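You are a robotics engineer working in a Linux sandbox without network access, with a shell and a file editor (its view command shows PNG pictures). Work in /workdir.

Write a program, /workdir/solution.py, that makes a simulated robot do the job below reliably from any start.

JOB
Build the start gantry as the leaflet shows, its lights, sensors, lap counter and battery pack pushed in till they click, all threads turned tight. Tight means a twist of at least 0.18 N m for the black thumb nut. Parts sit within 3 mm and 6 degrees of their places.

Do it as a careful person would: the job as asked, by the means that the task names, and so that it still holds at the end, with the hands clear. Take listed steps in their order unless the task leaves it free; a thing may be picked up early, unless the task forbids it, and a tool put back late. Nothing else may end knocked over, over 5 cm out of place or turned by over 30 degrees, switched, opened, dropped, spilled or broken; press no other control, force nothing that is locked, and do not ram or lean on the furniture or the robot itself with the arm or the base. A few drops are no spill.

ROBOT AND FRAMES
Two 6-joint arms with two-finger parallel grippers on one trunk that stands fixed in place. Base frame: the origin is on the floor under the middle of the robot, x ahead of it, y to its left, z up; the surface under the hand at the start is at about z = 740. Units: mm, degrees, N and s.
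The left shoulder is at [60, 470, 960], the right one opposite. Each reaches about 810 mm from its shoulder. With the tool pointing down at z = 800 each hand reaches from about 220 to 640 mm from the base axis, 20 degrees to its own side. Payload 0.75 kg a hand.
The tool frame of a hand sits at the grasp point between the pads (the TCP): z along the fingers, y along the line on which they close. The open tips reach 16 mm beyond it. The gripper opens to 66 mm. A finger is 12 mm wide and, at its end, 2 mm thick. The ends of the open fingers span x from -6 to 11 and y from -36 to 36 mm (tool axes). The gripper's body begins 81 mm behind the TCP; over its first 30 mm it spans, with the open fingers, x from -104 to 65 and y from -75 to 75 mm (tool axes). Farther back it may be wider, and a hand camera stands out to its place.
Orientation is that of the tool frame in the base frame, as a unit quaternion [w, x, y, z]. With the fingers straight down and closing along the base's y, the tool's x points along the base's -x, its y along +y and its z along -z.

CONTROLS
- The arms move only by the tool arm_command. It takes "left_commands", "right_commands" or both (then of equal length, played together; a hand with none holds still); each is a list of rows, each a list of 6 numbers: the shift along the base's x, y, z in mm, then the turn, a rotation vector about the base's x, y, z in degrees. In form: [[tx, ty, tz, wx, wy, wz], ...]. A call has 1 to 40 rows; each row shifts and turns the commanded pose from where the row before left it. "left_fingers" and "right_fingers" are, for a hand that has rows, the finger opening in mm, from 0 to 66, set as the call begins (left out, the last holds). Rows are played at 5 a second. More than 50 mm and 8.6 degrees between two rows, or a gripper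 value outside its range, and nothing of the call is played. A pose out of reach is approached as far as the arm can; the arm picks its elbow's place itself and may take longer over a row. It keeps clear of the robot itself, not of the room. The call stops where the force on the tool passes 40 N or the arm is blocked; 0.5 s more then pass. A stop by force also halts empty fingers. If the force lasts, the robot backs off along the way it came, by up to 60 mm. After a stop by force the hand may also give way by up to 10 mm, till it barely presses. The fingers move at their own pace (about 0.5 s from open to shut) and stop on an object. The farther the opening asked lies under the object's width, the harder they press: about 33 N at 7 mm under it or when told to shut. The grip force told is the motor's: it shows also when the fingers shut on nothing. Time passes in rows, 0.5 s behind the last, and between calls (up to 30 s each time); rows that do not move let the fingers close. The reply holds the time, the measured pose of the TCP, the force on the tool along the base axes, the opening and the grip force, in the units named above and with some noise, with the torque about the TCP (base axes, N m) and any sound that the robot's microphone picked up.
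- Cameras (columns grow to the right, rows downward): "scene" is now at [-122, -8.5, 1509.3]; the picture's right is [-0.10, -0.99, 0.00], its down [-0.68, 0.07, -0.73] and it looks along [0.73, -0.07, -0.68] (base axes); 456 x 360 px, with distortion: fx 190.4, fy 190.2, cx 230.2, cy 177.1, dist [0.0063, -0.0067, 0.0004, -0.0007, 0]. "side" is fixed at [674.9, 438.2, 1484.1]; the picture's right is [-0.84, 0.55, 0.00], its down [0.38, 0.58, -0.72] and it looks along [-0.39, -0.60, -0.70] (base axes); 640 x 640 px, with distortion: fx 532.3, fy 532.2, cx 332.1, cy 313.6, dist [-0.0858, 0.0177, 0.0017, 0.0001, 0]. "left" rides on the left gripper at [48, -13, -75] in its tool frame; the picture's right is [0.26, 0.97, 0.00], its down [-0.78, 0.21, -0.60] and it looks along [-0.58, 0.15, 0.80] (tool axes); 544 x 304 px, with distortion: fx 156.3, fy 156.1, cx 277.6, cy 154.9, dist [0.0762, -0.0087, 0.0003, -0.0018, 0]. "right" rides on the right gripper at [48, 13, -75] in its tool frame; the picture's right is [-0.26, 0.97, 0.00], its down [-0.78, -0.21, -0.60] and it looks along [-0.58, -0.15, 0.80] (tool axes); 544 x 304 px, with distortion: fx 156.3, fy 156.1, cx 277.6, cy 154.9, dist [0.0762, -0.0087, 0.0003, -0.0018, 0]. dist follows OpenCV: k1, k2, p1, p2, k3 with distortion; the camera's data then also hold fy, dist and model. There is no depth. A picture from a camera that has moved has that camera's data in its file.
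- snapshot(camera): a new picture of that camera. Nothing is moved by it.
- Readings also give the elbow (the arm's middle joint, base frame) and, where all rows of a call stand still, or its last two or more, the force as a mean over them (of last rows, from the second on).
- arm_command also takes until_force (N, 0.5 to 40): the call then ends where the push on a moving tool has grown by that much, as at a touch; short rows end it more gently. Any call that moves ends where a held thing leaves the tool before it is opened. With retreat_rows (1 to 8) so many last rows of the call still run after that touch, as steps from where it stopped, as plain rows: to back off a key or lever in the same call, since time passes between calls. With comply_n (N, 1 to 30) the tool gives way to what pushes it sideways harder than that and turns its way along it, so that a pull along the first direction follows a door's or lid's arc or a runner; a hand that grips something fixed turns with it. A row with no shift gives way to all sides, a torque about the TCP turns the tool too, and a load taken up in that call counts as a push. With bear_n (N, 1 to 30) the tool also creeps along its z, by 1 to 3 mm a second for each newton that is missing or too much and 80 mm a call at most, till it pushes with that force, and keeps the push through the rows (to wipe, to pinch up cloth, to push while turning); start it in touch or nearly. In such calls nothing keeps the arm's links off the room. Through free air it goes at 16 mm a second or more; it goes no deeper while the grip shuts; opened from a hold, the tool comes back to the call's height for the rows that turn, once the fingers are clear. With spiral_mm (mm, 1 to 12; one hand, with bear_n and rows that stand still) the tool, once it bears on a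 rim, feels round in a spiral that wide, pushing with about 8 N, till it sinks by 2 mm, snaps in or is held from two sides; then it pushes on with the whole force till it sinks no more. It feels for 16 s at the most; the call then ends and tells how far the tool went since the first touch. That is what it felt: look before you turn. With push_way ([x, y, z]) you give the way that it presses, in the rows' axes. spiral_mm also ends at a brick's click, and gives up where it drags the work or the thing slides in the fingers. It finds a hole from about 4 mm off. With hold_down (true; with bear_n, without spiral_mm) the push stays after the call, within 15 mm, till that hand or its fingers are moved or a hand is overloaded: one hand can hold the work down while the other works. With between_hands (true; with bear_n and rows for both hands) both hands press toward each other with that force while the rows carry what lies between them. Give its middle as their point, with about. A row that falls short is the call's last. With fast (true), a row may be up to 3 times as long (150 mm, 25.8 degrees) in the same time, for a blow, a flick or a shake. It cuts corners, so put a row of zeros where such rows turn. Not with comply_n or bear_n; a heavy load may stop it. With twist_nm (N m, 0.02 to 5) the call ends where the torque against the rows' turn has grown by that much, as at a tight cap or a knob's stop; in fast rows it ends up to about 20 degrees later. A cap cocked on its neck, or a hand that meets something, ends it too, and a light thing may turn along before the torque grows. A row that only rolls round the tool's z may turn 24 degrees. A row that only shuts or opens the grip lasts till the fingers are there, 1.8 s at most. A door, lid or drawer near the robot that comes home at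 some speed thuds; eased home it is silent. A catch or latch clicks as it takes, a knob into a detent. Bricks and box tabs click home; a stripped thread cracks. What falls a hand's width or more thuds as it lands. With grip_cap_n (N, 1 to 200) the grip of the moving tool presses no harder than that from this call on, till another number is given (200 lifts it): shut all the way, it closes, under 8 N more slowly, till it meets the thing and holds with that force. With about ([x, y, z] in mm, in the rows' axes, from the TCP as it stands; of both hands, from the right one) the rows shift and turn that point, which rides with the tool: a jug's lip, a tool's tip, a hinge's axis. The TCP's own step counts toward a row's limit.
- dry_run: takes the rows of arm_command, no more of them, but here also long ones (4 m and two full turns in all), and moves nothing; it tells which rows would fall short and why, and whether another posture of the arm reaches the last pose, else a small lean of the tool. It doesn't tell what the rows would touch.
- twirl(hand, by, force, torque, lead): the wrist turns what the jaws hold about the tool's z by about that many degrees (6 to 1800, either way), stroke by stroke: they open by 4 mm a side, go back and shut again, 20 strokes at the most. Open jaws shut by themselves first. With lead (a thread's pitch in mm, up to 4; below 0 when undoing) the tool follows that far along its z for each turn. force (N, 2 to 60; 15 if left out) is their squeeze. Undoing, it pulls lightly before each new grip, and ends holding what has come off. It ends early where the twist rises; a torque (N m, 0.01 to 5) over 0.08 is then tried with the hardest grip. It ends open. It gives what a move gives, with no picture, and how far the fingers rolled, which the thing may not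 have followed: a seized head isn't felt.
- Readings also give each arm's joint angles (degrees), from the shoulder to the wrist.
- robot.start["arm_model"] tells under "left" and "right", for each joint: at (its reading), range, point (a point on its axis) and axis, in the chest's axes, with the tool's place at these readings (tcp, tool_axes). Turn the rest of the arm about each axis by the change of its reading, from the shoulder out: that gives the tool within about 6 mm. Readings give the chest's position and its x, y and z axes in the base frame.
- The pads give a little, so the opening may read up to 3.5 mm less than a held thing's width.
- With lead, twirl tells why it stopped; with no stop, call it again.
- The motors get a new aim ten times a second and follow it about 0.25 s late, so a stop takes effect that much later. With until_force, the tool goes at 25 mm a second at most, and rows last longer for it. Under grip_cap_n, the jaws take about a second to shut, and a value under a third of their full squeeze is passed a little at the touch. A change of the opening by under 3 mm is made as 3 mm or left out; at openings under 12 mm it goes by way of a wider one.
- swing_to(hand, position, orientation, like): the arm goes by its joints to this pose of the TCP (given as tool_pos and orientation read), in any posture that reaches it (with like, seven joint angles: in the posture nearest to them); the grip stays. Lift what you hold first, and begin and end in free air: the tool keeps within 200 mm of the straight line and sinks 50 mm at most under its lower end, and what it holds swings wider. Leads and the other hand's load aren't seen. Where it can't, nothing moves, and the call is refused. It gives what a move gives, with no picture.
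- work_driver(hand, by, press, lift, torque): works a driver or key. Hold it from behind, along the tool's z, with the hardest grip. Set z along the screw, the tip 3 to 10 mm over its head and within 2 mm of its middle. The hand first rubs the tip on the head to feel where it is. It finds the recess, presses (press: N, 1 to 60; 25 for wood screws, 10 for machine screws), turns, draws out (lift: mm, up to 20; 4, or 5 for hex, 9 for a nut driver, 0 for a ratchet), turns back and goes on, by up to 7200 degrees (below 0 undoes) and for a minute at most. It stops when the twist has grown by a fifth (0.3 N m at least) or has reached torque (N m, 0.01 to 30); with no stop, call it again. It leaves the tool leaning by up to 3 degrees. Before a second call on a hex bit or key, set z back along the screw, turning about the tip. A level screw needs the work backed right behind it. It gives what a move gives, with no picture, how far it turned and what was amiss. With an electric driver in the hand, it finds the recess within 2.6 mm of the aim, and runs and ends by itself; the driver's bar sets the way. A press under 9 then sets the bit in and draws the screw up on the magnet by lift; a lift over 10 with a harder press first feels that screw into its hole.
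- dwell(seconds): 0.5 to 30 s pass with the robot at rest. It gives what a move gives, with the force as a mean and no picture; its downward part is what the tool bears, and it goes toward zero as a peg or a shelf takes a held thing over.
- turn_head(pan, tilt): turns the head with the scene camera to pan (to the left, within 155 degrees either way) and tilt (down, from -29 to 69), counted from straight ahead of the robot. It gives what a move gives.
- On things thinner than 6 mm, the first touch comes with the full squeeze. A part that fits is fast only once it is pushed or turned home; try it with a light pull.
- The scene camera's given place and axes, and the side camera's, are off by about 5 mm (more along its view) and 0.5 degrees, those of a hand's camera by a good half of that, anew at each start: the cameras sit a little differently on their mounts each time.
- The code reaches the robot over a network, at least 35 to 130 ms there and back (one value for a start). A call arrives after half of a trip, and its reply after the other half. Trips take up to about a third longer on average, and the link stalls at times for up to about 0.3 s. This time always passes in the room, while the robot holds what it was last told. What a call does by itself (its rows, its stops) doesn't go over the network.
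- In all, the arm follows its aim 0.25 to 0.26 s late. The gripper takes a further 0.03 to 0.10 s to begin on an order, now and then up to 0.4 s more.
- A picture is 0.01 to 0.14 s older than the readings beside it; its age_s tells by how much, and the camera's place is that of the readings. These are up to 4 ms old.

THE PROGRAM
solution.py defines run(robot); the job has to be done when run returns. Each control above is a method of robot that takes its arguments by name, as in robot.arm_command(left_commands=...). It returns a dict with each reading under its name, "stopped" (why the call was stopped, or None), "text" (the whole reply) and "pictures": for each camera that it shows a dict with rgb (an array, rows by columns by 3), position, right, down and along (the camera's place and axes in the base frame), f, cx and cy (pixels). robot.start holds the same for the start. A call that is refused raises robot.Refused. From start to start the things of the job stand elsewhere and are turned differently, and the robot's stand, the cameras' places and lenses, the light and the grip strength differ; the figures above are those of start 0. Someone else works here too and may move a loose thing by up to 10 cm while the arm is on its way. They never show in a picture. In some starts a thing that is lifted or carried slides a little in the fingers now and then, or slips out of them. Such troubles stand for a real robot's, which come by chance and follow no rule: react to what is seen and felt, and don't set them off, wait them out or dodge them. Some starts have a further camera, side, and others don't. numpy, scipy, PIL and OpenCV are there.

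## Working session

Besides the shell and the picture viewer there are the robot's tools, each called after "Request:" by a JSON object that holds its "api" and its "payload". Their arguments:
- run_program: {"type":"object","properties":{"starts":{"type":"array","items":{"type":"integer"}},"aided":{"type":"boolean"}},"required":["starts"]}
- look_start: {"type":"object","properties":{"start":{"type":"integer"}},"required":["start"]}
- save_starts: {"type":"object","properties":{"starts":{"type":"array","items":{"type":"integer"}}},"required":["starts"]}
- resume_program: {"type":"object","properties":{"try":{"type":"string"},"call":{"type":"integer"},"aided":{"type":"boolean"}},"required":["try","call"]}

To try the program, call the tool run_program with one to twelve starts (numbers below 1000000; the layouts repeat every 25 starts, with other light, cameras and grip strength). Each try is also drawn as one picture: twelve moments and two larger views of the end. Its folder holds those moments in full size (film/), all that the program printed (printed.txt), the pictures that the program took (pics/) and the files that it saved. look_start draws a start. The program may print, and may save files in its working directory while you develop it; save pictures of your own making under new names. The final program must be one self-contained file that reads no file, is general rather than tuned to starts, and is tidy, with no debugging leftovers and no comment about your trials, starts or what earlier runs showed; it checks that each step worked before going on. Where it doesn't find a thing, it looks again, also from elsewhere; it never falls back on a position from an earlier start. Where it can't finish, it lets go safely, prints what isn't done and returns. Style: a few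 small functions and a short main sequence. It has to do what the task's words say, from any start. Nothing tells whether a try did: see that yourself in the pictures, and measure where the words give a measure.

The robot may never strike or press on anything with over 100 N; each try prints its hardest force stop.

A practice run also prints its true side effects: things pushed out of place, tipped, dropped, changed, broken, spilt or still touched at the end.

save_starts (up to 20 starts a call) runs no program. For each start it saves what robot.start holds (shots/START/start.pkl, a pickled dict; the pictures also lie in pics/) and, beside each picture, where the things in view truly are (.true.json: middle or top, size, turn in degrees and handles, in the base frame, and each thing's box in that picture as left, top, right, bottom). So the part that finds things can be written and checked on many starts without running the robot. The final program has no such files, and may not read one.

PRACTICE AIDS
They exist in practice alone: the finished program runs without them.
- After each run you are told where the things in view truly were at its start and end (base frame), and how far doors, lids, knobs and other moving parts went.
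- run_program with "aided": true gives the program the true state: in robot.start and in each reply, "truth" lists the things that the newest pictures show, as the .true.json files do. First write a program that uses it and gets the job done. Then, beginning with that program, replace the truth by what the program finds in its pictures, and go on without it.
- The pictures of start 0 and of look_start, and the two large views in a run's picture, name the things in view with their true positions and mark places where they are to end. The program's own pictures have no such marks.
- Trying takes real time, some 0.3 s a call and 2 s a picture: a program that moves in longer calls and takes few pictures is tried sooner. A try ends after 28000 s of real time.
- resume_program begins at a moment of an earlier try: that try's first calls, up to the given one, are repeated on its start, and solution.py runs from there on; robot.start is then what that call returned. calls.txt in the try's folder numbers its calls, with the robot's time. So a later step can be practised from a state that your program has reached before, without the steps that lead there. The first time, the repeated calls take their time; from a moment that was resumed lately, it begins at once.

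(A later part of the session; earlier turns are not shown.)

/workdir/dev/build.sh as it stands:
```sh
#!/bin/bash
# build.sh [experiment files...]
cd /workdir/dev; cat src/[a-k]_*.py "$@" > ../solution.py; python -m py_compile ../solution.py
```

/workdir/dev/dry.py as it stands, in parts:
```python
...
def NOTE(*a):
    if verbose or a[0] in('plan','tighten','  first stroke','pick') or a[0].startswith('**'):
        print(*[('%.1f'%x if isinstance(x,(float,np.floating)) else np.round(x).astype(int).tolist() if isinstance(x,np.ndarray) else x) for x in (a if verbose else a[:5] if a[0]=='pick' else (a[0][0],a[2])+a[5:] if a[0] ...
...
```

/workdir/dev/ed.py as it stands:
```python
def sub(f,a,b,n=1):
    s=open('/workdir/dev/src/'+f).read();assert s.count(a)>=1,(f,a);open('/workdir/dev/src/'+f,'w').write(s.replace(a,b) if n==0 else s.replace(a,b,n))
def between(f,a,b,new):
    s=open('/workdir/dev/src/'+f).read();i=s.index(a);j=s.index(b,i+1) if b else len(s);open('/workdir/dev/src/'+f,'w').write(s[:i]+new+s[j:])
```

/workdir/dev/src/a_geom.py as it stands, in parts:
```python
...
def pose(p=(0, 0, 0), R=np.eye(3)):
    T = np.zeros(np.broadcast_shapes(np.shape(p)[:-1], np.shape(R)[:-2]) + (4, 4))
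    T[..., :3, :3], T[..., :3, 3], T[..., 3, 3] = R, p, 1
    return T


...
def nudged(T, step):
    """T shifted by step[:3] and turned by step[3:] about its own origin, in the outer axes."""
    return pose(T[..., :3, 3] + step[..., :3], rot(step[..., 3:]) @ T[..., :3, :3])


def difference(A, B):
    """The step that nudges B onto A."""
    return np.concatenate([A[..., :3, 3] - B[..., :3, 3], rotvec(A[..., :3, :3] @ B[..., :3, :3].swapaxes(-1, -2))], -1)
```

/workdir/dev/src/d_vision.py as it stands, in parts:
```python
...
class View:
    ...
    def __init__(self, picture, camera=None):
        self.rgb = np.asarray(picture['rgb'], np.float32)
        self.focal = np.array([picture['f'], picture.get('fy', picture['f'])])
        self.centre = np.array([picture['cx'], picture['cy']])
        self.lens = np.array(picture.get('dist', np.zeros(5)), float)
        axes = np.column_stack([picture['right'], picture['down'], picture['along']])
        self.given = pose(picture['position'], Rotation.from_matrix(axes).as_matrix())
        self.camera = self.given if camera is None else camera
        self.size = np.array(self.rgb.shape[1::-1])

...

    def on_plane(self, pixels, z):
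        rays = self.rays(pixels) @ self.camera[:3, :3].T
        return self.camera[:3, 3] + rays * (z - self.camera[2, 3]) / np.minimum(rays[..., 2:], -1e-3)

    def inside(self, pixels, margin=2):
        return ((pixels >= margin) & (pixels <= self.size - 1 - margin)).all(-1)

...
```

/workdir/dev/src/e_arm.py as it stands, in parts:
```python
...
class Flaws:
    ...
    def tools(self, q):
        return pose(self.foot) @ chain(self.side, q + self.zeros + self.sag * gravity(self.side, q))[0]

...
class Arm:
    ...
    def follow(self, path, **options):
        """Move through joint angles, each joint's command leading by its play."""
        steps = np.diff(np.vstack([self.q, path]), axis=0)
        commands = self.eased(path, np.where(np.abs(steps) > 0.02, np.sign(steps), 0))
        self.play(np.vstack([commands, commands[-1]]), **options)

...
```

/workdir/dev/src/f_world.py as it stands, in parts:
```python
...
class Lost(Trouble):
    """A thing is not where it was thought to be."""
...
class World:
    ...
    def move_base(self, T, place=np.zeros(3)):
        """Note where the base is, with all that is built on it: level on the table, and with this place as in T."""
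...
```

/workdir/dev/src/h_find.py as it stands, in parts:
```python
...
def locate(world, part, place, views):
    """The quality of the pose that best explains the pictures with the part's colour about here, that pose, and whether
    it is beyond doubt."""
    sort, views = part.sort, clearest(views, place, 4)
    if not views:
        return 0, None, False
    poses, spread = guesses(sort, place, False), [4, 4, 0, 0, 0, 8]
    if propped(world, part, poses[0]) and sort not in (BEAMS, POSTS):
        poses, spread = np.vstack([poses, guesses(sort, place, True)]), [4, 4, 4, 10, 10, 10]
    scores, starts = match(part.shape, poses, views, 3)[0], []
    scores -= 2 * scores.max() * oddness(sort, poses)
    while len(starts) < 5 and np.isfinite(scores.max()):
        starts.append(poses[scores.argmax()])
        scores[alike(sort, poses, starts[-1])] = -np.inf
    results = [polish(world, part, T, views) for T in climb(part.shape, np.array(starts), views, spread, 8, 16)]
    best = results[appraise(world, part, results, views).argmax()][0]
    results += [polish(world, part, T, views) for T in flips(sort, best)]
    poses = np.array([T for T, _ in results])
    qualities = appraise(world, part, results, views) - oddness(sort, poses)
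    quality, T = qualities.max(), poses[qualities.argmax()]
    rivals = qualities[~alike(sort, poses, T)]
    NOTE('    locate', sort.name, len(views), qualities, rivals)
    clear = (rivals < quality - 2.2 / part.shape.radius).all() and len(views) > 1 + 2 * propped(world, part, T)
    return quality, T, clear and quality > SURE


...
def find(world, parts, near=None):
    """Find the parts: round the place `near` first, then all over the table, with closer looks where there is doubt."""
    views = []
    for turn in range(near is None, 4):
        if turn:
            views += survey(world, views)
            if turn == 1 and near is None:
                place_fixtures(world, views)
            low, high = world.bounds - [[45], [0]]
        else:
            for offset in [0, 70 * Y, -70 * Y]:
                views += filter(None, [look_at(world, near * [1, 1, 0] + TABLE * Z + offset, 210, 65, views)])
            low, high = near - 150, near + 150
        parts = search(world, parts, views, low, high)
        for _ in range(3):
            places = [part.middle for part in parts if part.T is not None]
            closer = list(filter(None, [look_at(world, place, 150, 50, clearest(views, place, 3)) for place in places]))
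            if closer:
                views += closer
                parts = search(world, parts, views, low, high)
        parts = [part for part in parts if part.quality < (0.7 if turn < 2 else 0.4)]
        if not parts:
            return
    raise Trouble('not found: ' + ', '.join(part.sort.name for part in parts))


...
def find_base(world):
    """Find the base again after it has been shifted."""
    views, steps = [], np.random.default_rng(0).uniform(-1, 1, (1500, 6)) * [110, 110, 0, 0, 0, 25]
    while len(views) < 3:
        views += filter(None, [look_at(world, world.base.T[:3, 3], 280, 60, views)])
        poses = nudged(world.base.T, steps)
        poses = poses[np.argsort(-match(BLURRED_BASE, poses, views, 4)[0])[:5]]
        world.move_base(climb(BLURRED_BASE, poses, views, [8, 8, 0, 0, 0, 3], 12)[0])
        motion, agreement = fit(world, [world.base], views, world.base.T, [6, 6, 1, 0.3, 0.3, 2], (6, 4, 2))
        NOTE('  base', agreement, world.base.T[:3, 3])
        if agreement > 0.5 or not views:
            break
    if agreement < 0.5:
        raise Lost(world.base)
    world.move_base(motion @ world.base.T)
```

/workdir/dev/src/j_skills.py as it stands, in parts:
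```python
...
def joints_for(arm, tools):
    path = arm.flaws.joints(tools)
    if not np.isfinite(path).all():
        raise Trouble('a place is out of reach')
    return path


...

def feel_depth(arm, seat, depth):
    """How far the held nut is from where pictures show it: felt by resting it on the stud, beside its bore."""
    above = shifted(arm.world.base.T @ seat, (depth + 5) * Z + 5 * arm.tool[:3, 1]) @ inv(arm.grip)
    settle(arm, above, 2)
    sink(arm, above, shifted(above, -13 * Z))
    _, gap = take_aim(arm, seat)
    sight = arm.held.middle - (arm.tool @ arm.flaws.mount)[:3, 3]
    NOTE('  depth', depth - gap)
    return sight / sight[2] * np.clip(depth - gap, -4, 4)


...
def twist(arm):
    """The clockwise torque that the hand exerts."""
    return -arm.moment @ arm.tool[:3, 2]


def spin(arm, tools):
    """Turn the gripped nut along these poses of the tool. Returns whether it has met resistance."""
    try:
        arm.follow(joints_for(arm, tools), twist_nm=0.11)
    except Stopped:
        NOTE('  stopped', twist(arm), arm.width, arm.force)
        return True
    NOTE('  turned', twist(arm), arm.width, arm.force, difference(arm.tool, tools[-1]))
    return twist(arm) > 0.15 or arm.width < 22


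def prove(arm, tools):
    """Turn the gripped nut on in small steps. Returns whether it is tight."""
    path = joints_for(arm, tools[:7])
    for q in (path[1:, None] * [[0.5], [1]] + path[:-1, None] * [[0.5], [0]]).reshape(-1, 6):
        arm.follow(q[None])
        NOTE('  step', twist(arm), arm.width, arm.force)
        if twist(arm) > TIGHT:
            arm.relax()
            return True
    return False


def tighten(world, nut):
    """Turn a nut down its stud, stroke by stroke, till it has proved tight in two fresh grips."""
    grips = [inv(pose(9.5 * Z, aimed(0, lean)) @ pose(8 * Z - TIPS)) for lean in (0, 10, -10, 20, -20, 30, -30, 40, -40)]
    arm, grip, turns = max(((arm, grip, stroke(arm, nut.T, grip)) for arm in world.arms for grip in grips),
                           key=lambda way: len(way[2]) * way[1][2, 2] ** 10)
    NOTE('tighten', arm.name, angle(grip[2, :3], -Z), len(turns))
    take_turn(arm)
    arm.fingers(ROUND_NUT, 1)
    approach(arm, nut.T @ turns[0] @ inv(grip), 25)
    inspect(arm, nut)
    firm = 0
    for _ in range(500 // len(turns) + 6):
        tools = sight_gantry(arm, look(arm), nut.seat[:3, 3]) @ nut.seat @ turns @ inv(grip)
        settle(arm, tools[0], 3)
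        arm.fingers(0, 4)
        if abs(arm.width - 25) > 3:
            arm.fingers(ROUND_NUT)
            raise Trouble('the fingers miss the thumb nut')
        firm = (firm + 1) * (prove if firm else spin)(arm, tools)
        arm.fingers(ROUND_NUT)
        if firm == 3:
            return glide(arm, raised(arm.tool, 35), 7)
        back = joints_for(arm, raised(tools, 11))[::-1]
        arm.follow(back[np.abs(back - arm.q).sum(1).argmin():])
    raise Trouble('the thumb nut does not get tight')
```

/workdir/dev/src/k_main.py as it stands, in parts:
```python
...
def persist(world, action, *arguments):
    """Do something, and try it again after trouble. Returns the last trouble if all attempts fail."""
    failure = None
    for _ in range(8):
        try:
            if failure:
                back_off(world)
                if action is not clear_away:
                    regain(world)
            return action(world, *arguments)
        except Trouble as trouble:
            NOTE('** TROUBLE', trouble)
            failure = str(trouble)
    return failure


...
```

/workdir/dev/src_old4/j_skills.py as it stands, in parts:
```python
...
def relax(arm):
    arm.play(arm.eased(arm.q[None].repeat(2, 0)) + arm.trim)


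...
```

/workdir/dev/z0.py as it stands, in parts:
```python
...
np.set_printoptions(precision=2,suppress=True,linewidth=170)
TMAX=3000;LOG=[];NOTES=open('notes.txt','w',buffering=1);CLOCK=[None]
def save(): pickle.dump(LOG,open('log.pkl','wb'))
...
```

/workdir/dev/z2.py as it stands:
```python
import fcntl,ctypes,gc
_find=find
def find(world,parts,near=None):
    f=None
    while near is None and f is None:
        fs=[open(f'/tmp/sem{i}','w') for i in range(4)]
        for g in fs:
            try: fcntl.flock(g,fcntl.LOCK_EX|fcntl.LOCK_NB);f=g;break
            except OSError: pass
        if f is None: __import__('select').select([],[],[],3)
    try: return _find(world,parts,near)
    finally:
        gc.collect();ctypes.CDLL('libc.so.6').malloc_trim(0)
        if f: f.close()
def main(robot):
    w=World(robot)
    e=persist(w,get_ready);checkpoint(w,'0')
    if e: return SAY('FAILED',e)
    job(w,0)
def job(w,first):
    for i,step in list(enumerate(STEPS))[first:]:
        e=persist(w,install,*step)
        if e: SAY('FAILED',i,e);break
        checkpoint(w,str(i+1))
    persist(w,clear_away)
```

```bash
cd /workdir/dev; cp -r src src_old5; python - <<'E'
from ed import *
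between('j_skills.py','def spin','def prove','''def spin(arm, tools):
    """Turn the gripped nut along these poses of the tool, a bit at a time. Returns whether it has met resistance."""
    path = joints_for(arm, tools)
    for first in range(0, len(path), 4):
        try:
            arm.follow(path[first:first + 4], twist_nm=0.11)
        except Stopped:
            NOTE('  stopped', first, twist(arm), arm.width, arm.force)
            return True
        NOTE('  turned', first, twist(arm), arm.width, arm.force, difference(arm.tool, tools[:first + 4][-1]))
        if twist(arm) > 0.16 or arm.width < 23:
            arm.relax()
            return True
    return False


''')
sub('j_skills.py','for _ in range(500 // len(turns) + 6):','for _ in range(600 // len(turns) + 10):')
between('d_vision.py','    def on_plane','    def inside','')
sub('d_vision.py','''        self.given = pose(picture['position'], Rotation.from_matrix(axes).as_matrix())
        self.camera = self.given if camera is None else camera
''','''        self.camera = pose(picture['position'], Rotation.from_matrix(axes).as_matrix()) if camera is None else camera
''')
sub('h_find.py','''    while len(views) < 3:
        views +=''','''    for _ in range(3):
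        views +=''')
sub('h_find.py','''        if agreement > 0.5 or not views:
            break
    if agreement < 0.5:
        raise Lost(world.base)
    world.move_base(motion @ world.base.T)
''','''        if agreement > 0.5:
            return world.move_base(motion @ world.base.T)
    raise Lost(world.base)
''')
sub('h_find.py','''        poses = nudged(world.base.T, steps)
''','''        if not views:
            break
        poses = nudged(world.base.T, steps)
''')
sub('k_main.py','except Trouble as trouble:\n','except (Trouble, ValueError, IndexError, cv2.error) as trouble:\n')
sub('k_main.py',"            NOTE('** TROUBLE', trouble)\n","            NOTE('** TROUBLE', trouble, '' if isinstance(trouble, Trouble) else traceback.format_exc())\n")
E
grep -n "given\|on_plane" src/*.py *.py | cut -c1-120 | head; sed -i 's/^def feel_depth/def outline(*a): return [np.zeros((5,3))]\ndef feel_depth/' dry.py; time python dry.py 026_start150
```

```text
src/d_vision.py:21:        """Pixels of points given in the camera's frame."""
src/i_plan.py:108:    """The cheapest chain of (grasp, stop) pairs, given each grasp's cost at the start, at each stop a
t1.py:38:        Tt=C2@inv(v.given)@T
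t2.py:5:    Ms=[inv(toolpose(e['r'],h))@View(e['pic']).given for run in cal for e in snaps(load(run),'cal') if e['cam']=
t2.py:39:        q0=q6(e['r'][h+'_joint angles']);G=pose(e['r'][h+'_tool_pos'],(View(e['pic']).given@inv(M[h]))[:3,:3])
p 0.9 None; pick post left lean 30.4; p 0.6 None; 
p 0.3 None; pick post right lean 14.4; p 0.2 None; 
p 1.3 None; pick beam right lean 1.0; p 0.4 None; 
p 1.7 None; pick thumb nut left lean 29.9; p 0.3 None;   first stroke 7; tighten left 20.0 12; 
p 5.7 [299, 2, 740]; pick thumb nut left lean 15.0; p 3.5 [299, 2, 740]; p 1.2 None; pick thumb nut right lean 0.0; p 0.3 None;   first stroke 38; tighten right 0.0 38; 
p 5.3 None; pick lane sensor right lean 15.1; p 3.8 None; 
p 5.5 None; pick lane sensor right lean 33.2; p 1.3 None; 
p 3.2 None; pick red light right lean 33.8; p 1.2 None; 
p 3.8 None; pick yellow light right lean 33.9; p 2.6 None; 
p 4.8 None; pick green light right lean 19.0; p 1.9 None; 
p 12.0 [299, -106, 740]; pick lap counter right lean 29.3; p 10.4 [299, -106, 740]; p 2.3 None; pick lap counter left lean 30.0; p 1.2 None; 
p 9.2 [282, -89, 749]; pick battery pack right lean 0.1; p 7.7 [282, -89, 749]; p 4.4 None; pick battery pack right lean 45.0; p 1.3 None; 
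026_start150 t 1656 calls 782 cpu 73
real	1m11.583s
user	1m13.244s
sys	0m0.828s
```

```bash
cd /workdir/dev; sed -i 's/TMAX=3000/TMAX=3500/' z0.py; ./build.sh z0.py z2.py
```

```text
(no output)
```

Request:
{"api": "run_program", "payload": {"starts": [183,184,185,186,188,190,192,193,195,196,197,198], "aided": true}}

```text
start 183: the program ran to its end; ended at 1934 s after 975 calls; force stops 0; side effects: none; picture: runs/027_start183/film.png
truly, at the start (base frame, mm): gantry beam middle [309.0, -34.0, 748.0], turned -86.0 degrees; gantry post middle [381.0, 64.0, 793.0], turned -113.0 degrees; gantry post middle [447.0, 156.0, 793.0], turned -99.0 degrees; black thumb nut middle [541.0, 187.0, 747.0], turned -43.0 degrees; black thumb nut middle [361.0, 170.0, 747.0], turned 143.0 degrees; lane sensor middle [414.0, -518.0, 750.0], turned -11.0 degrees; lane sensor middle [300.0, -246.0, 750.0], turned 156.0 degrees; red start light middle [471.0, -447.0, 752.0], turned -122.0 degrees; yellow start light middle [419.0, -441.0, 752.0], turned 141.0 degrees; green start light middle [298.0, -366.0, 752.0], turned -164.0 degrees; lap counter middle [523.0, -390.0, 751.0], turned -62.0 degrees; battery pack middle [527.0, -268.0, 749.0], turned 155.0 degrees; leaflet middle [674.0, -274.0, 873.0], turned -92.0 degrees; start line base middle [485.0, -65.0, 753.0], turned -90.0 degrees
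truly, at the end (base frame, mm): gantry beam middle [511.0, -65.0, 834.0], turned -90.0 degrees; gantry post middle [510.0, -215.0, 799.0], turned -91.0 degrees; gantry post middle [510.0, 85.0, 799.0], turned -1.0 degrees; black thumb nut middle [510.0, 85.0, 849.0], turned 22.0 degrees; black thumb nut middle [510.0, -215.0, 849.0], turned 44.0 degrees; lane sensor middle [511.0, -153.0, 839.0], turned -120.0 degrees; lane sensor middle [511.0, 23.0, 839.0], turned -170.0 degrees; red start light middle [511.0, -25.0, 851.0], turned 146.0 degrees; yellow start light middle [511.0, -65.0, 851.0], turned -151.0 degrees; green start light middle [511.0, -105.0, 851.0], turned 178.0 degrees; lap counter middle [452.0, 75.0, 770.0], turned -90.0 degrees; battery pack middle [453.0, -213.0, 771.0], turned 90.0 degrees

start 184: the program ran to its end; ended at 1517 s after 667 calls; force stops 1, the hardest at 40 N; side effects: none; picture: runs/027_start184/film.png
truly, at the start (base frame, mm): gantry beam middle [299.0, -25.0, 748.0], turned 107.0 degrees; gantry post middle [536.0, 128.0, 793.0], turned -111.0 degrees; gantry post middle [523.0, 224.0, 793.0], turned -64.0 degrees; black thumb nut middle [405.0, 276.0, 747.0], turned 62.0 degrees; black thumb nut middle [448.0, 206.0, 747.0], turned -87.0 degrees; lane sensor middle [329.0, -240.0, 750.0], turned -177.0 degrees; lane sensor middle [455.0, -399.0, 754.0], turned -41.0 degrees; red start light middle [373.0, -445.0, 752.0], turned -178.0 degrees; yellow start light middle [298.0, -446.0, 752.0], turned 178.0 degrees; green start light middle [353.0, -478.0, 752.0], turned -83.0 degrees; lap counter middle [243.0, -265.0, 749.0], turned 91.0 degrees; battery pack middle [475.0, -327.0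, 751.0], turned -33.0 degrees; leaflet middle [622.0, -338.0, 873.0], turned -90.0 degrees; start line base middle [435.0, -65.0, 753.0], turned -90.0 degrees
truly, at the end (base frame, mm): gantry beam middle [300.0, -25.0, 748.0], turned 107.0 degrees; gantry post middle [500.0, -210.0, 780.0], turned -90.0 degrees; gantry post middle [460.0, 85.0, 799.0], turned -90.0 degrees; black thumb nut middle [405.0, 276.0, 747.0], turned 62.0 degrees; black thumb nut middle [448.0, 206.0, 747.0], turned -87.0 degrees; lane sensor middle [331.0, -244.0, 750.0], turned -75.0 degrees; lane sensor middle [455.0, -399.0, 754.0], turned -41.0 degrees; red start light middle [373.0, -445.0, 752.0], turned -178.0 degrees; yellow start light middle [298.0, -446.0, 752.0], turned 178.0 degrees; green start light middle [353.0, -478.0, 752.0], turned -83.0 degrees; lap counter middle [243.0, -265.0, 749.0], turned 91.0 degrees; battery pack middle [475.0, -327.0, 751.0], turned -33.0 degrees; leaflet middle [623.0, -338.0, 873.0], turned -90.0 degrees
truly, parts that move: pedal bin lid turns from 0 (shut) to 94 (open) degrees: -0 at the start, -0 to -0 on the way, -0 at the end
** TROUBLE the post is not where it was  327.2
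** TROUBLE the post is not where it was  365.3
** TROUBLE stopped in row 4 (right hand): the force on the tool passed its limit at 40 N ( 539.0
** TROUBLE the post is not where it was  570.3
** TROUBLE the post is not home  684.7
** TROUBLE the post is not where it was  697.1
** TROUBLE not found: post  1112.3
** TROUBLE not found: post  1491.8
** FAILED 1 not found: post 1491.8

start 185: the program ran to its end; ended at 2007 s after 996 calls; force stops 0; side effects: none; picture: runs/027_start185/film.png
truly, at the start (base frame, mm): gantry beam middle [267.0, -69.0, 748.0], turned -78.0 degrees; gantry post middle [526.0, 142.0, 793.0], turned -131.0 degrees; gantry post middle [330.0, 219.0, 793.0], turned -84.0 degrees; black thumb nut middle [300.0, 133.0, 747.0], turned 50.0 degrees; black thumb nut middle [620.0, 195.0, 747.0], turned 46.0 degrees; lane sensor middle [483.0, -404.0, 750.0], turned -21.0 degrees; lane sensor middle [399.0, -449.0, 750.0], turned 64.0 degrees; red start light middle [270.0, -449.0, 752.0], turned 163.0 degrees; yellow start light middle [350.0, -484.0, 752.0], turned -165.0 degrees; green start light middle [243.0, -315.0, 752.0], turned -160.0 degrees; lap counter middle [481.0, -331.0, 751.0], turned 151.0 degrees; battery pack middle [476.0, -481.0, 749.0], turned 93.0 degrees; start line base middle [435.0, -65.0, 753.0], turned -90.0 degrees; leaflet middle [626.0, -285.0, 873.0], turned -90.0 degrees
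truly, at the end (base frame, mm): gantry beam middle [461.0, -65.0, 834.0], turned -90.0 degrees; gantry post middle [460.0, -215.0, 799.0], turned -1.0 degrees; gantry post middle [460.0, 85.0, 799.0], turned -1.0 degrees; black thumb nut middle [460.0, 85.0, 849.0], turned -117.0 degrees; black thumb nut middle [460.0, -215.0, 849.0], turned -114.0 degrees; lane sensor middle [461.0, -153.0, 839.0], turned -30.0 degrees; lane sensor middle [461.0, 23.0, 839.0], turned -168.0 degrees; red start light middle [461.0, -25.0, 851.0], turned -150.0 degrees; yellow start light middle [461.0, -64.0, 851.0], turned -155.0 degrees; green start light middle [461.0, -105.0, 851.0], turned -153.0 degrees; lap counter middle [402.0, 75.0, 770.0], turned -90.0 degrees; battery pack middle [402.0, -213.0, 770.0], turned 89.0 degrees; leaflet middle [626.0, -285.0, 873.0], turned -90.0 degrees
** TROUBLE the post is not where it was  377.6
** TROUBLE the lane sensor is not where it was  1409.4

start 186: the program ran to its end; ended at 1415 s after 716 calls; force stops 0; side effects: none; picture: runs/027_start186/film.png
truly, at the start (base frame, mm): gantry beam middle [291.0, -157.0, 748.0], turned -108.0 degrees; gantry post middle [318.0, 93.0, 793.0], turned -117.0 degrees; gantry post middle [321.0, 194.0, 793.0], turned -57.0 degrees; black thumb nut middle [267.0, 176.0, 747.0], turned -117.0 degrees; black thumb nut middle [451.0, 185.0, 747.0], turned 147.0 degrees; lane sensor middle [572.0, -78.0, 750.0], turned -91.0 degrees; lane sensor middle [496.0, -432.0, 750.0], turned 74.0 degrees; red start light middle [316.0, -471.0, 752.0], turned 72.0 degrees; yellow start light middle [255.0, -381.0, 752.0], turned 80.0 degrees; green start light middle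 [344.0, -518.0, 752.0], turned -54.0 degrees; lap counter middle [485.0, -334.0, 751.0], turned -164.0 degrees; battery pack middle [426.0, -515.0, 749.0], turned -39.0 degrees; start line base middle [435.0, -115.0, 753.0], turned -90.0 degrees; leaflet middle [637.0, -334.0, 873.0], turned -89.0 degrees
truly, at the end (base frame, mm): gantry beam middle [460.0, -115.0, 834.0], turned -90.0 degrees; gantry post middle [460.0, -265.0, 799.0], turned -92.0 degrees; gantry post middle [460.0, 35.0, 799.0], turned 89.0 degrees; black thumb nut middle [460.0, 35.0, 849.0], turned 91.0 degrees; black thumb nut middle [460.0, -265.0, 849.0], turned -112.0 degrees; lane sensor middle [572.0, -78.0, 750.0], turned -91.0 degrees; lane sensor middle [460.0, -27.0, 839.0], turned 169.0 degrees; red start light middle [316.0, -471.0, 752.0], turned 72.0 degrees; yellow start light middle [255.0, -381.0, 752.0], turned 80.0 degrees; green start light middle [344.0, -518.0, 752.0], turned -54.0 degrees; lap counter middle [485.0, -334.0, 751.0], turned -164.0 degrees; battery pack middle [426.0, -515.0, 749.0], turned -39.0 degrees; leaflet middle [637.0, -334.0, 873.0], turned -89.0 degrees
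truly, parts that move: pedal bin lid turns from 0 (shut) to 94 (open) degrees: -0 at the start, -0 to -0 on the way, -0 at the end
** TROUBLE there is no way to bring the lane sensor to its place  1379.2
** TROUBLE there is no way to bring the lane sensor to its place  1386.0
** TROUBLE there is no way to bring the lane sensor to its place  1386.0
** TROUBLE there is no way to bring the lane sensor to its place  1386.0
** TROUBLE there is no way to bring the lane sensor to its place  1386.0
** TROUBLE there is no way to bring the lane sensor to its place  1386.0
** TROUBLE there is no way to bring the lane sensor to its place  1386.0
** TROUBLE there is no way to bring the lane sensor to its place  1386.0
** FAILED 6 there is no way to bring the lane sensor to its place 1386.0

start 188: the program ran to its end; ended at 1911 s after 946 calls; force stops 0; side effects: none; picture: runs/027_start188/film.png
truly, at the start (base frame, mm): gantry beam middle [268.0, -1.0, 748.0], turned 93.0 degrees; gantry post middle [373.0, 149.0, 793.0], turned -89.0 degrees; gantry post middle [531.0, 275.0, 793.0], turned -54.0 degrees; black thumb nut middle [357.0, 231.0, 747.0], turned 26.0 degrees; black thumb nut middle [489.0, 172.0, 747.0], turned -120.0 degrees; lane sensor middle [481.0, -376.0, 750.0], turned 32.0 degrees; lane sensor middle [496.0, -296.0, 750.0], turned 29.0 degrees; red start light middle [464.0, -449.0, 752.0], turned -17.0 degrees; yellow start light middle [388.0, -449.0, 752.0], turned -33.0 degrees; green start light middle [409.0, -292.0, 766.0], turned -106.0 degrees; lap counter middle [249.0, -418.0, 749.0], turned 84.0 degrees; battery pack middle [262.0, -224.0, 749.0], turned -4.0 degrees; leaflet middle [632.0, -293.0, 873.0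], turned -91.0 degrees; start line base middle [435.0, -65.0, 753.0], turned -90.0 degrees
truly, at the end (base frame, mm): gantry beam middle [460.0, -65.0, 834.0], turned -90.0 degrees; gantry post middle [461.0, 85.0, 799.0], turned 0.0 degrees; gantry post middle [460.0, -215.0, 799.0], turned -1.0 degrees; black thumb nut middle [460.0, -215.0, 849.0], turned 49.0 degrees; black thumb nut middle [461.0, 85.0, 849.0], turned -98.0 degrees; lane sensor middle [460.0, -153.0, 839.0], turned 127.0 degrees; lane sensor middle [460.0, 23.0, 839.0], turned -168.0 degrees; red start light middle [460.0, -25.0, 851.0], turned -167.0 degrees; yellow start light middle [460.0, -65.0, 851.0], turned -167.0 degrees; green start light middle [460.0, -105.0, 851.0], turned -14.0 degrees; lap counter middle [403.0, 75.0, 770.0], turned -91.0 degrees; battery pack middle [402.0, -213.0, 770.0], turned 90.0 degrees; leaflet middle [632.0, -293.0, 873.0], turned -91.0 degrees
truly, parts that move: pedal bin lid turns from 0 (shut) to 94 (open) degrees: -0 at the start, -0 to -0 on the way, -0 at the end
** TROUBLE the lap counter is not where it was  1744.8

start 190: the program ran to its end; ended at 1991 s after 969 calls; force stops 0; side effects: none; picture: runs/027_start190/film.png
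truly, at the start (base frame, mm): gantry beam middle [309.0, -46.0, 748.0], turned -88.0 degrees; gantry post middle [528.0, 166.0, 793.0], turned -125.0 degrees; gantry post middle [352.0, 173.0, 793.0], turned -103.0 degrees; black thumb nut middle [401.0, 161.0, 747.0], turned 39.0 degrees; black thumb nut middle [286.0, 187.0, 747.0], turned -6.0 degrees; lane sensor middle [426.0, -541.0, 750.0], turned -151.0 degrees; lane sensor middle [250.0, 19.0, 750.0], turned -107.0 degrees; red start light middle [379.0, -433.0, 752.0], turned -118.0 degrees; yellow start light middle [402.0, -488.0, 752.0], turned 2.0 degrees; green start light middle [491.0, -452.0, 752.0], turned -104.0 degrees; lap counter middle [469.0, -375.0, 752.0], turned 137.0 degrees; battery pack middle [244.0, -288.0, 749.0], turned -50.0 degrees; start line base middle [435.0, -65.0, 753.0], turned -90.0 degrees; leaflet middle [632.0, -289.0, 873.0], turned -90.0 degrees
truly, at the end (base frame, mm): gantry beam middle [461.0, -65.0, 834.0], turned -90.0 degrees; gantry post middle [461.0, -214.0, 799.0], turned 90.0 degrees; gantry post middle [460.0, 85.0, 799.0], turned 89.0 degrees; black thumb nut middle [461.0, -214.0, 849.0], turned 148.0 degrees; black thumb nut middle [460.0, 85.0, 849.0], turned -111.0 degrees; lane sensor middle [461.0, -153.0, 839.0], turned 152.0 degrees; lane sensor middle [460.0, 23.0, 839.0], turned 167.0 degrees; red start light middle [461.0, -25.0, 851.0], turned -122.0 degrees; yellow start light middle [461.0, -65.0, 851.0], turned -150.0 degrees; green start light middle [461.0, -105.0, 851.0], turned -175.0 degrees; lap counter middle [403.0, 75.0, 770.0], turned -90.0 degrees; battery pack middle [403.0, -213.0, 770.0], turned 89.0 degrees; leaflet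 middle [632.0, -289.0, 873.0], turned -90.0 degrees
truly, parts that move: pedal bin lid turns from 0 (shut) to 94 (open) degrees: -0 at the start, -0 to -0 on the way, -0 at the end
** TROUBLE the thumb nut is not where it was  860.2

start 192: the program ran to its end; ended at 2054 s after 1042 calls; force stops 0; side effects: none; picture: runs/027_start192/film.png
truly, at the start (base frame, mm): gantry beam middle [294.0, -25.0, 748.0], turned 86.0 degrees; gantry post middle [493.0, 144.0, 793.0], turned -64.0 degrees; gantry post middle [535.0, 251.0, 793.0], turned -57.0 degrees; black thumb nut middle [429.0, 199.0, 747.0], turned -14.0 degrees; black thumb nut middle [379.0, 262.0, 747.0], turned 45.0 degrees; lane sensor middle [254.0, -466.0, 750.0], turned -13.0 degrees; lane sensor middle [385.0, -505.0, 750.0], turned 89.0 degrees; red start light middle [502.0, -355.0, 752.0], turned 165.0 degrees; yellow start light middle [310.0, -234.0, 752.0], turned -92.0 degrees; green start light middle [232.0, -405.0, 752.0], turned 152.0 degrees; lap counter middle [251.0, -308.0, 749.0], turned -91.0 degrees; battery pack middle [481.0, -270.0, 749.0], turned -133.0 degrees; start line base middle [435.0, -65.0, 753.0], turned -90.0 degrees; leaflet middle [635.0, -307.0, 873.0], turned -89.0 degrees
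truly, at the end (base frame, mm): gantry beam middle [461.0, -65.0, 834.0], turned -90.0 degrees; gantry post middle [461.0, -215.0, 799.0], turned 179.0 degrees; gantry post middle [461.0, 85.0, 799.0], turned 89.0 degrees; black thumb nut middle [461.0, -215.0, 849.0], turned -60.0 degrees; black thumb nut middle [461.0, 85.0, 849.0], turned 143.0 degrees; lane sensor middle [461.0, -153.0, 839.0], turned 122.0 degrees; lane sensor middle [460.0, 23.0, 839.0], turned -168.0 degrees; red start light middle [460.0, -25.0, 851.0], turned -172.0 degrees; yellow start light middle [461.0, -65.0, 851.0], turned 169.0 degrees; green start light middle [461.0, -105.0, 851.0], turned 161.0 degrees; lap counter middle [403.0, 75.0, 770.0], turned -90.0 degrees; battery pack middle [403.0, -213.0, 770.0], turned 90.0 degrees; leaflet middle [635.0, -307.0, 873.0], turned -89.0 degrees
truly, parts that move: pedal bin lid turns from 0 (shut) to 94 (open) degrees: -0 at the start, -0 to -0 on the way, -0 at the end
** TROUBLE the thumb nut is not where it was  855.9
** not home -0.03 1357.8
** not home -0.83 1368.9
** not home 3.57 2032.7

start 193: the program ran to its end; ended at 851 s after 304 calls; force stops 0; side effects: none; picture: runs/027_start193/film.png
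truly, at the start (base frame, mm): gantry beam middle [343.0, -59.0, 748.0], turned -90.0 degrees; gantry post middle [295.0, 46.0, 793.0], turned -119.0 degrees; gantry post middle [401.0, 181.0, 793.0], turned -103.0 degrees; black thumb nut middle [584.0, 148.0, 747.0], turned -108.0 degrees; black thumb nut middle [475.0, 268.0, 747.0], turned 168.0 degrees; lane sensor middle [249.0, -452.0, 750.0], turned -110.0 degrees; lane sensor middle [455.0, -441.0, 750.0], turned 107.0 degrees; red start light middle [280.0, -326.0, 752.0], turned 175.0 degrees; yellow start light middle [402.0, -481.0, 752.0], turned -94.0 degrees; green start light middle [373.0, -429.0, 752.0], turned -119.0 degrees; lap counter middle [481.0, -333.0, 751.0], turned -49.0 degrees; battery pack middle [267.0, -202.0, 749.0], turned 129.0 degrees; start line base middle [435.0, -65.0, 753.0], turned -90.0 degrees; leaflet middle [629.0, -255.0, 873.0], turned -90.0 degrees
truly, at the end (base frame, mm): gantry beam middle [336.0, -8.0, 748.0], turned -90.0 degrees; gantry post middle [389.0, -201.0, 773.0], turned 90.0 degrees; gantry post middle [460.0, 85.0, 799.0], turned -90.0 degrees; black thumb nut middle [584.0, 148.0, 747.0], turned -108.0 degrees; black thumb nut middle [475.0, 268.0, 747.0], turned 168.0 degrees; lane sensor middle [249.0, -452.0, 750.0], turned -110.0 degrees; lane sensor middle [455.0, -441.0, 750.0], turned 107.0 degrees; red start light middle [280.0, -326.0, 752.0], turned 175.0 degrees; yellow start light middle [402.0, -481.0, 752.0], turned -94.0 degrees; green start light middle [373.0, -429.0, 752.0], turned -119.0 degrees; lap counter middle [481.0, -333.0, 751.0], turned -49.0 degrees; battery pack middle [267.0, -202.0, 749.0], turned 129.0 degrees
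truly, parts that move: pedal bin lid turns from 0 (shut) to 94 (open) degrees: -0 at the start, -0 to -0 on the way, -0 at the end
** TROUBLE the post is not where it was  327.8
** TROUBLE there is no way to bring the post to its place  810.0
** TROUBLE there is no way to bring the post to its place  842.0
** TROUBLE there is no way to bring the post to its place  844.2
** TROUBLE there is no way to bring the post to its place  844.2
** TROUBLE there is no way to bring the post to its place  844.2
** TROUBLE there is no way to bring the post to its place  844.2
** TROUBLE there is no way to bring the post to its place  844.2
** FAILED 1 there is no way to bring the post to its place 844.2

start 195: the program ran to its end; ended at 2119 s after 1080 calls; force stops 0; side effects: none; picture: runs/027_start195/film.png
truly, at the start (base frame, mm): gantry beam middle [327.0, -112.0, 748.0], turned -78.0 degrees; gantry post middle [469.0, 126.0, 793.0], turned -100.0 degrees; gantry post middle [540.0, 101.0, 793.0], turned -108.0 degrees; black thumb nut middle [560.0, 268.0, 747.0], turned 87.0 degrees; black thumb nut middle [438.0, 173.0, 747.0], turned 139.0 degrees; lane sensor middle [389.0, -513.0, 750.0], turned -95.0 degrees; lane sensor middle [461.0, -436.0, 754.0], turned 102.0 degrees; red start light middle [506.0, -499.0, 752.0], turned -77.0 degrees; yellow start light middle [460.0, -307.0, 752.0], turned 115.0 degrees; green start light middle [535.0, -357.0, 752.0], turned -89.0 degrees; lap counter middle [308.0, -361.0, 749.0], turned 69.0 degrees; battery pack middle [536.0, -406.0, 749.0], turned -39.0 degrees; start line base middle [485.0, -115.0, 753.0], turned -90.0 degrees; leaflet middle [685.0, -327.0, 873.0], turned -90.0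 degrees
truly, at the end (base frame, mm): gantry beam middle [511.0, -115.0, 834.0], turned -90.0 degrees; gantry post middle [510.0, 35.0, 799.0], turned -1.0 degrees; gantry post middle [510.0, -265.0, 799.0], turned 179.0 degrees; black thumb nut middle [510.0, 35.0, 849.0], turned 60.0 degrees; black thumb nut middle [510.0, -265.0, 849.0], turned 33.0 degrees; lane sensor middle [511.0, -27.0, 839.0], turned -159.0 degrees; lane sensor middle [511.0, -203.0, 839.0], turned 180.0 degrees; red start light middle [511.0, -75.0, 851.0], turned -72.0 degrees; yellow start light middle [511.0, -115.0, 851.0], turned -103.0 degrees; green start light middle [511.0, -155.0, 851.0], turned 167.0 degrees; lap counter middle [452.0, 25.0, 770.0], turned -90.0 degrees; battery pack middle [453.0, -263.0, 770.0], turned 90.0 degrees
truly, parts that move: pedal bin lid turns from 0 (shut) to 94 (open) degrees: -0 at the start, -0 to -0 on the way, -0 at the end
** TROUBLE the yellow light is not where it was  1737.9

start 196: the program ran to its end; ended at 1885 s after 940 calls; force stops 1, the hardest at 40 N; side effects: none; picture: runs/027_start196/film.png
truly, at the start (base frame, mm): gantry beam middle [288.0, 60.0, 748.0], turned -82.0 degrees; gantry post middle [567.0, 173.0, 793.0], turned -117.0 degrees; gantry post middle [531.0, 247.0, 793.0], turned -99.0 degrees; black thumb nut middle [429.0, 275.0, 747.0], turned -11.0 degrees; black thumb nut middle [287.0, 302.0, 747.0], turned 118.0 degrees; lane sensor middle [459.0, -392.0, 750.0], turned -60.0 degrees; lane sensor middle [502.0, -326.0, 750.0], turned 160.0 degrees; red start light middle [362.0, -439.0, 752.0], turned -78.0 degrees; yellow start light middle [242.0, -269.0, 752.0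], turned 5.0 degrees; green start light middle [329.0, -464.0, 752.0], turned -1.0 degrees; lap counter middle [421.0, -424.0, 752.0], turned 103.0 degrees; battery pack middle [250.0, -405.0, 749.0], turned 171.0 degrees; leaflet middle [607.0, -238.0, 873.0], turned -90.0 degrees; start line base middle [435.0, -65.0, 753.0], turned -90.0 degrees
truly, at the end (base frame, mm): gantry beam middle [461.0, -65.0, 834.0], turned -90.0 degrees; gantry post middle [460.0, -215.0, 799.0], turned -1.0 degrees; gantry post middle [460.0, 85.0, 799.0], turned 90.0 degrees; black thumb nut middle [460.0, -215.0, 849.0], turned -154.0 degrees; black thumb nut middle [460.0, 85.0, 849.0], turned 25.0 degrees; lane sensor middle [461.0, -153.0, 839.0], turned -144.0 degrees; lane sensor middle [461.0, 23.0, 839.0], turned -95.0 degrees; red start light middle [461.0, -25.0, 851.0], turned -169.0 degrees; yellow start light middle [461.0, -65.0, 851.0], turned -172.0 degrees; green start light middle [461.0, -105.0, 851.0], turned 164.0 degrees; lap counter middle [402.0, 75.0, 770.0], turned -90.0 degrees; battery pack middle [403.0, -213.0, 770.0], turned 90.0 degrees; leaflet middle [607.0, -238.0, 873.0], turned -90.0 degrees
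truly, parts that move: pedal bin lid turns from 0 (shut) to 94 (open) degrees: -0 at the start, -0 to -0 on the way, -0 at the end
** not home 1.64 1421.5
** not home 1.65 1434.0

start 197: the program ran to its end; ended at 2139 s after 1122 calls; force stops 0; side effects: none; picture: runs/027_start197/film.png
truly, at the start (base frame, mm): gantry beam middle [382.0, -98.0, 748.0], turned -94.0 degrees; gantry post middle [577.0, 41.0, 793.0], turned -125.0 degrees; gantry post middle [590.0, 183.0, 793.0], turned -99.0 degrees; black thumb nut middle [477.0, 210.0, 747.0], turned 84.0 degrees; black thumb nut middle [489.0, 125.0, 747.0], turned 97.0 degrees; lane sensor middle [308.0, -298.0, 750.0], turned -98.0 degrees; lane sensor middle [460.0, -319.0, 754.0], turned -160.0 degrees; red start light middle [493.0, -493.0, 752.0], turned 48.0 degrees; yellow start light middle [504.0, -444.0, 756.0], turned -31.0 degrees; green start light middle [298.0, -17.0, 752.0], turned 142.0 degrees; lap counter middle [388.0, -524.0, 749.0], turned -147.0 degrees; battery pack middle [298.0, -430.0, 749.0], turned -148.0 degrees; start line base middle [485.0, -115.0, 753.0], turned -90.0 degrees; leaflet middle [662.0, -315.0, 873.0], turned -91.0 degrees
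truly, at the end (base frame, mm): gantry beam middle [511.0, -115.0, 834.0], turned -90.0 degrees; gantry post middle [511.0, -264.0, 799.0], turned -91.0 degrees; gantry post middle [510.0, 35.0, 799.0], turned -91.0 degrees; black thumb nut middle [511.0, -264.0, 849.0], turned 147.0 degrees; black thumb nut middle [510.0, 35.0, 849.0], turned 0.0 degrees; lane sensor middle [510.0, -27.0, 839.0], turned -175.0 degrees; lane sensor middle [511.0, -203.0, 839.0], turned 101.0 degrees; red start light middle [510.0, -75.0, 851.0], turned -169.0 degrees; yellow start light middle [511.0, -115.0, 851.0], turned -168.0 degrees; green start light middle [511.0, -155.0, 851.0], turned -169.0 degrees; lap counter middle [453.0, 25.0, 770.0], turned -90.0 degrees; battery pack middle [453.0, -263.0, 770.0], turned 91.0 degrees; leaflet middle [662.0, -315.0, 873.0], turned -91.0 degrees
truly, parts that move: pedal bin lid turns from 0 (shut) to 94 (open) degrees: -0 at the start, -0 to -0 on the way, -0 at the end

start 198: the program ran to its end; ended at 19 s after 20 calls; force stops 0; side effects: none; picture: runs/027_start198/film.png
truly, at the start (base frame, mm): gantry beam middle [303.0, 152.0, 748.0], turned 97.0 degrees; gantry post middle [533.0, 156.0, 793.0], turned -107.0 degrees; gantry post middle [449.0, 205.0, 793.0], turned -56.0 degrees; black thumb nut middle [295.0, -60.0, 747.0], turned 112.0 degrees; black thumb nut middle [435.0, 151.0, 747.0], turned -57.0 degrees; lane sensor middle [469.0, -468.0, 750.0], turned -68.0 degrees; lane sensor middle [300.0, -221.0, 750.0], turned -172.0 degrees; red start light middle [360.0, -482.0, 752.0], turned -28.0 degrees; yellow start light middle [492.0, -380.0, 752.0], turned 150.0 degrees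; green start light middle [255.0, -310.0, 752.0], turned -102.0 degrees; lap counter middle [467.0, -308.0, 752.0], turned 73.0 degrees; battery pack middle [301.0, -473.0, 749.0], turned -96.0 degrees; start line base middle [435.0, -65.0, 753.0], turned -90.0 degrees; leaflet middle [631.0, -268.0, 873.0], turned -89.0 degrees
truly, at the end (base frame, mm): gantry beam middle [303.0, 152.0, 748.0], turned 97.0 degrees; gantry post middle [533.0, 156.0, 793.0], turned -107.0 degrees; gantry post middle [449.0, 205.0, 793.0], turned -56.0 degrees; black thumb nut middle [295.0, -60.0, 747.0], turned 112.0 degrees; black thumb nut middle [435.0, 151.0, 747.0], turned -57.0 degrees; lane sensor middle [469.0, -468.0, 750.0], turned -68.0 degrees; lane sensor middle [300.0, -221.0, 750.0], turned -172.0 degrees; red start light middle [360.0, -482.0, 752.0], turned -28.0 degrees; yellow start light middle [492.0, -380.0, 752.0], turned 150.0 degrees; green start light middle [255.0, -310.0, 752.0], turned -102.0 degrees; lap counter middle [467.0, -308.0, 752.0], turned 73.0 degrees; battery pack middle [301.0, -473.0, 749.0], turned -96.0 degrees; leaflet middle [631.0, -268.0, 873.0], turned -89.0 degrees
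** TROUBLE index -1 is out of bounds for axis 0 with size 0 Traceback (most recent call la 10.1
** TROUBLE index -1 is out of bounds for axis 0 with size 0 Traceback (most recent call la 11.4
** TROUBLE index -1 is out of bounds for axis 0 with size 0 Traceback (most recent call la 12.7
** TROUBLE index -1 is out of bounds for axis 0 with size 0 Traceback (most recent call la 14.0
** TROUBLE index -1 is out of bounds for axis 0 with size 0 Traceback (most recent call la 15.4
** TROUBLE index -1 is out of bounds for axis 0 with size 0 Traceback (most recent call la 16.7
** TROUBLE index -1 is out of bounds for axis 0 with size 0 Traceback (most recent call la 17.9
** TROUBLE index -1 is out of bounds for axis 0 with size 0 Traceback (most recent call la 19.3
** FAILED index -1 is out of bounds for axis 0 with size 0 19.3
```

```bash
cd /workdir/dev; head -30 /workdir/runs/027_start198/notes.txt | cut -c1-200; ls /workdir/runs/027_start198/pics | head -4; python - <<'E'
import glob,cv2,numpy as np
ims=[]
for r in ['027_start198','027_start197','027_start196','026_start150']:
    f=sorted(glob.glob(f'/workdir/runs/{r}/pics/*scene*.png'));print(f[:3]);ims.append(cv2.resize(cv2.imread(f[min(1,len(f)-1)]),None,fx=1.6,fy=1.6))
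cv2.imwrite('../v/a.png',np.vstack([np.hstack(ims[:2]),np.hstack(ims[2:])]))
E
```

```text
** TROUBLE index -1 is out of bounds for axis 0 with size 0 Traceback (most recent call last):
  File "solution.py", line 1868, in persist
    return action(world, *arguments)
  File "solution.py", line 1790, in get_ready
    overview(world)
    ~~~~~~~~^^^^^^^
  File "solution.py", line 960, in overview
    low, high = world.bounds = np.percentile(plane[patch_sizes((green > 1.17 * red) & (green > 1.1 * blue)) > 500], [0.2, 99.8], 0)
                               ~~~~~~~~~~~~~^^^^^^^^^^^^^^^^^^^^^^^^^^^^^^^^^^^^^^^^^^^^^^^^^^^^^^^^^^^^^^^^^^^^^^^^^^^^^^^^^^^^^^^
    return _quantile_unchecked(
        a, q, axis, out, overwrite_input, method, keepdims, weights)
    return _ureduce(a,
                    func=_quantile_ureduce_func,
    ...<5 lines>...
                    overwrite_input=overwrite_input,
                    method=method)
    r = func(a, **kwargs)
    result = _quantile(arr,
                       quantiles=q,
    ...<2 lines>...
                       out=out,
                       weights=wgt)
    slices_having_nans = np.isnan(arr[-1, ...])
                                  ~~~^^^^^^^^^
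IndexError: index -1 is out of bounds for axis 0 with size 0
000_left.json
000_left.png
000_right.json
000_right.png
['/workdir/runs/027_start198/pics/000_scene.png', '/workdir/runs/027_start198/pics/007_scene.png', '/workdir/runs/027_start198/pics/009_scene.png']
['/workdir/runs/027_start197/pics/000_scene.png', '/workdir/runs/027_start197/pics/008_scene.png']
['/workdir/runs/027_start196/pics/000_scene.png', '/workdir/runs/027_start196/pics/007_scene.png']
['/workdir/runs/026_start150/pics/000_scene.png', '/workdir/runs/026_start150/pics/007_scene.png']
```

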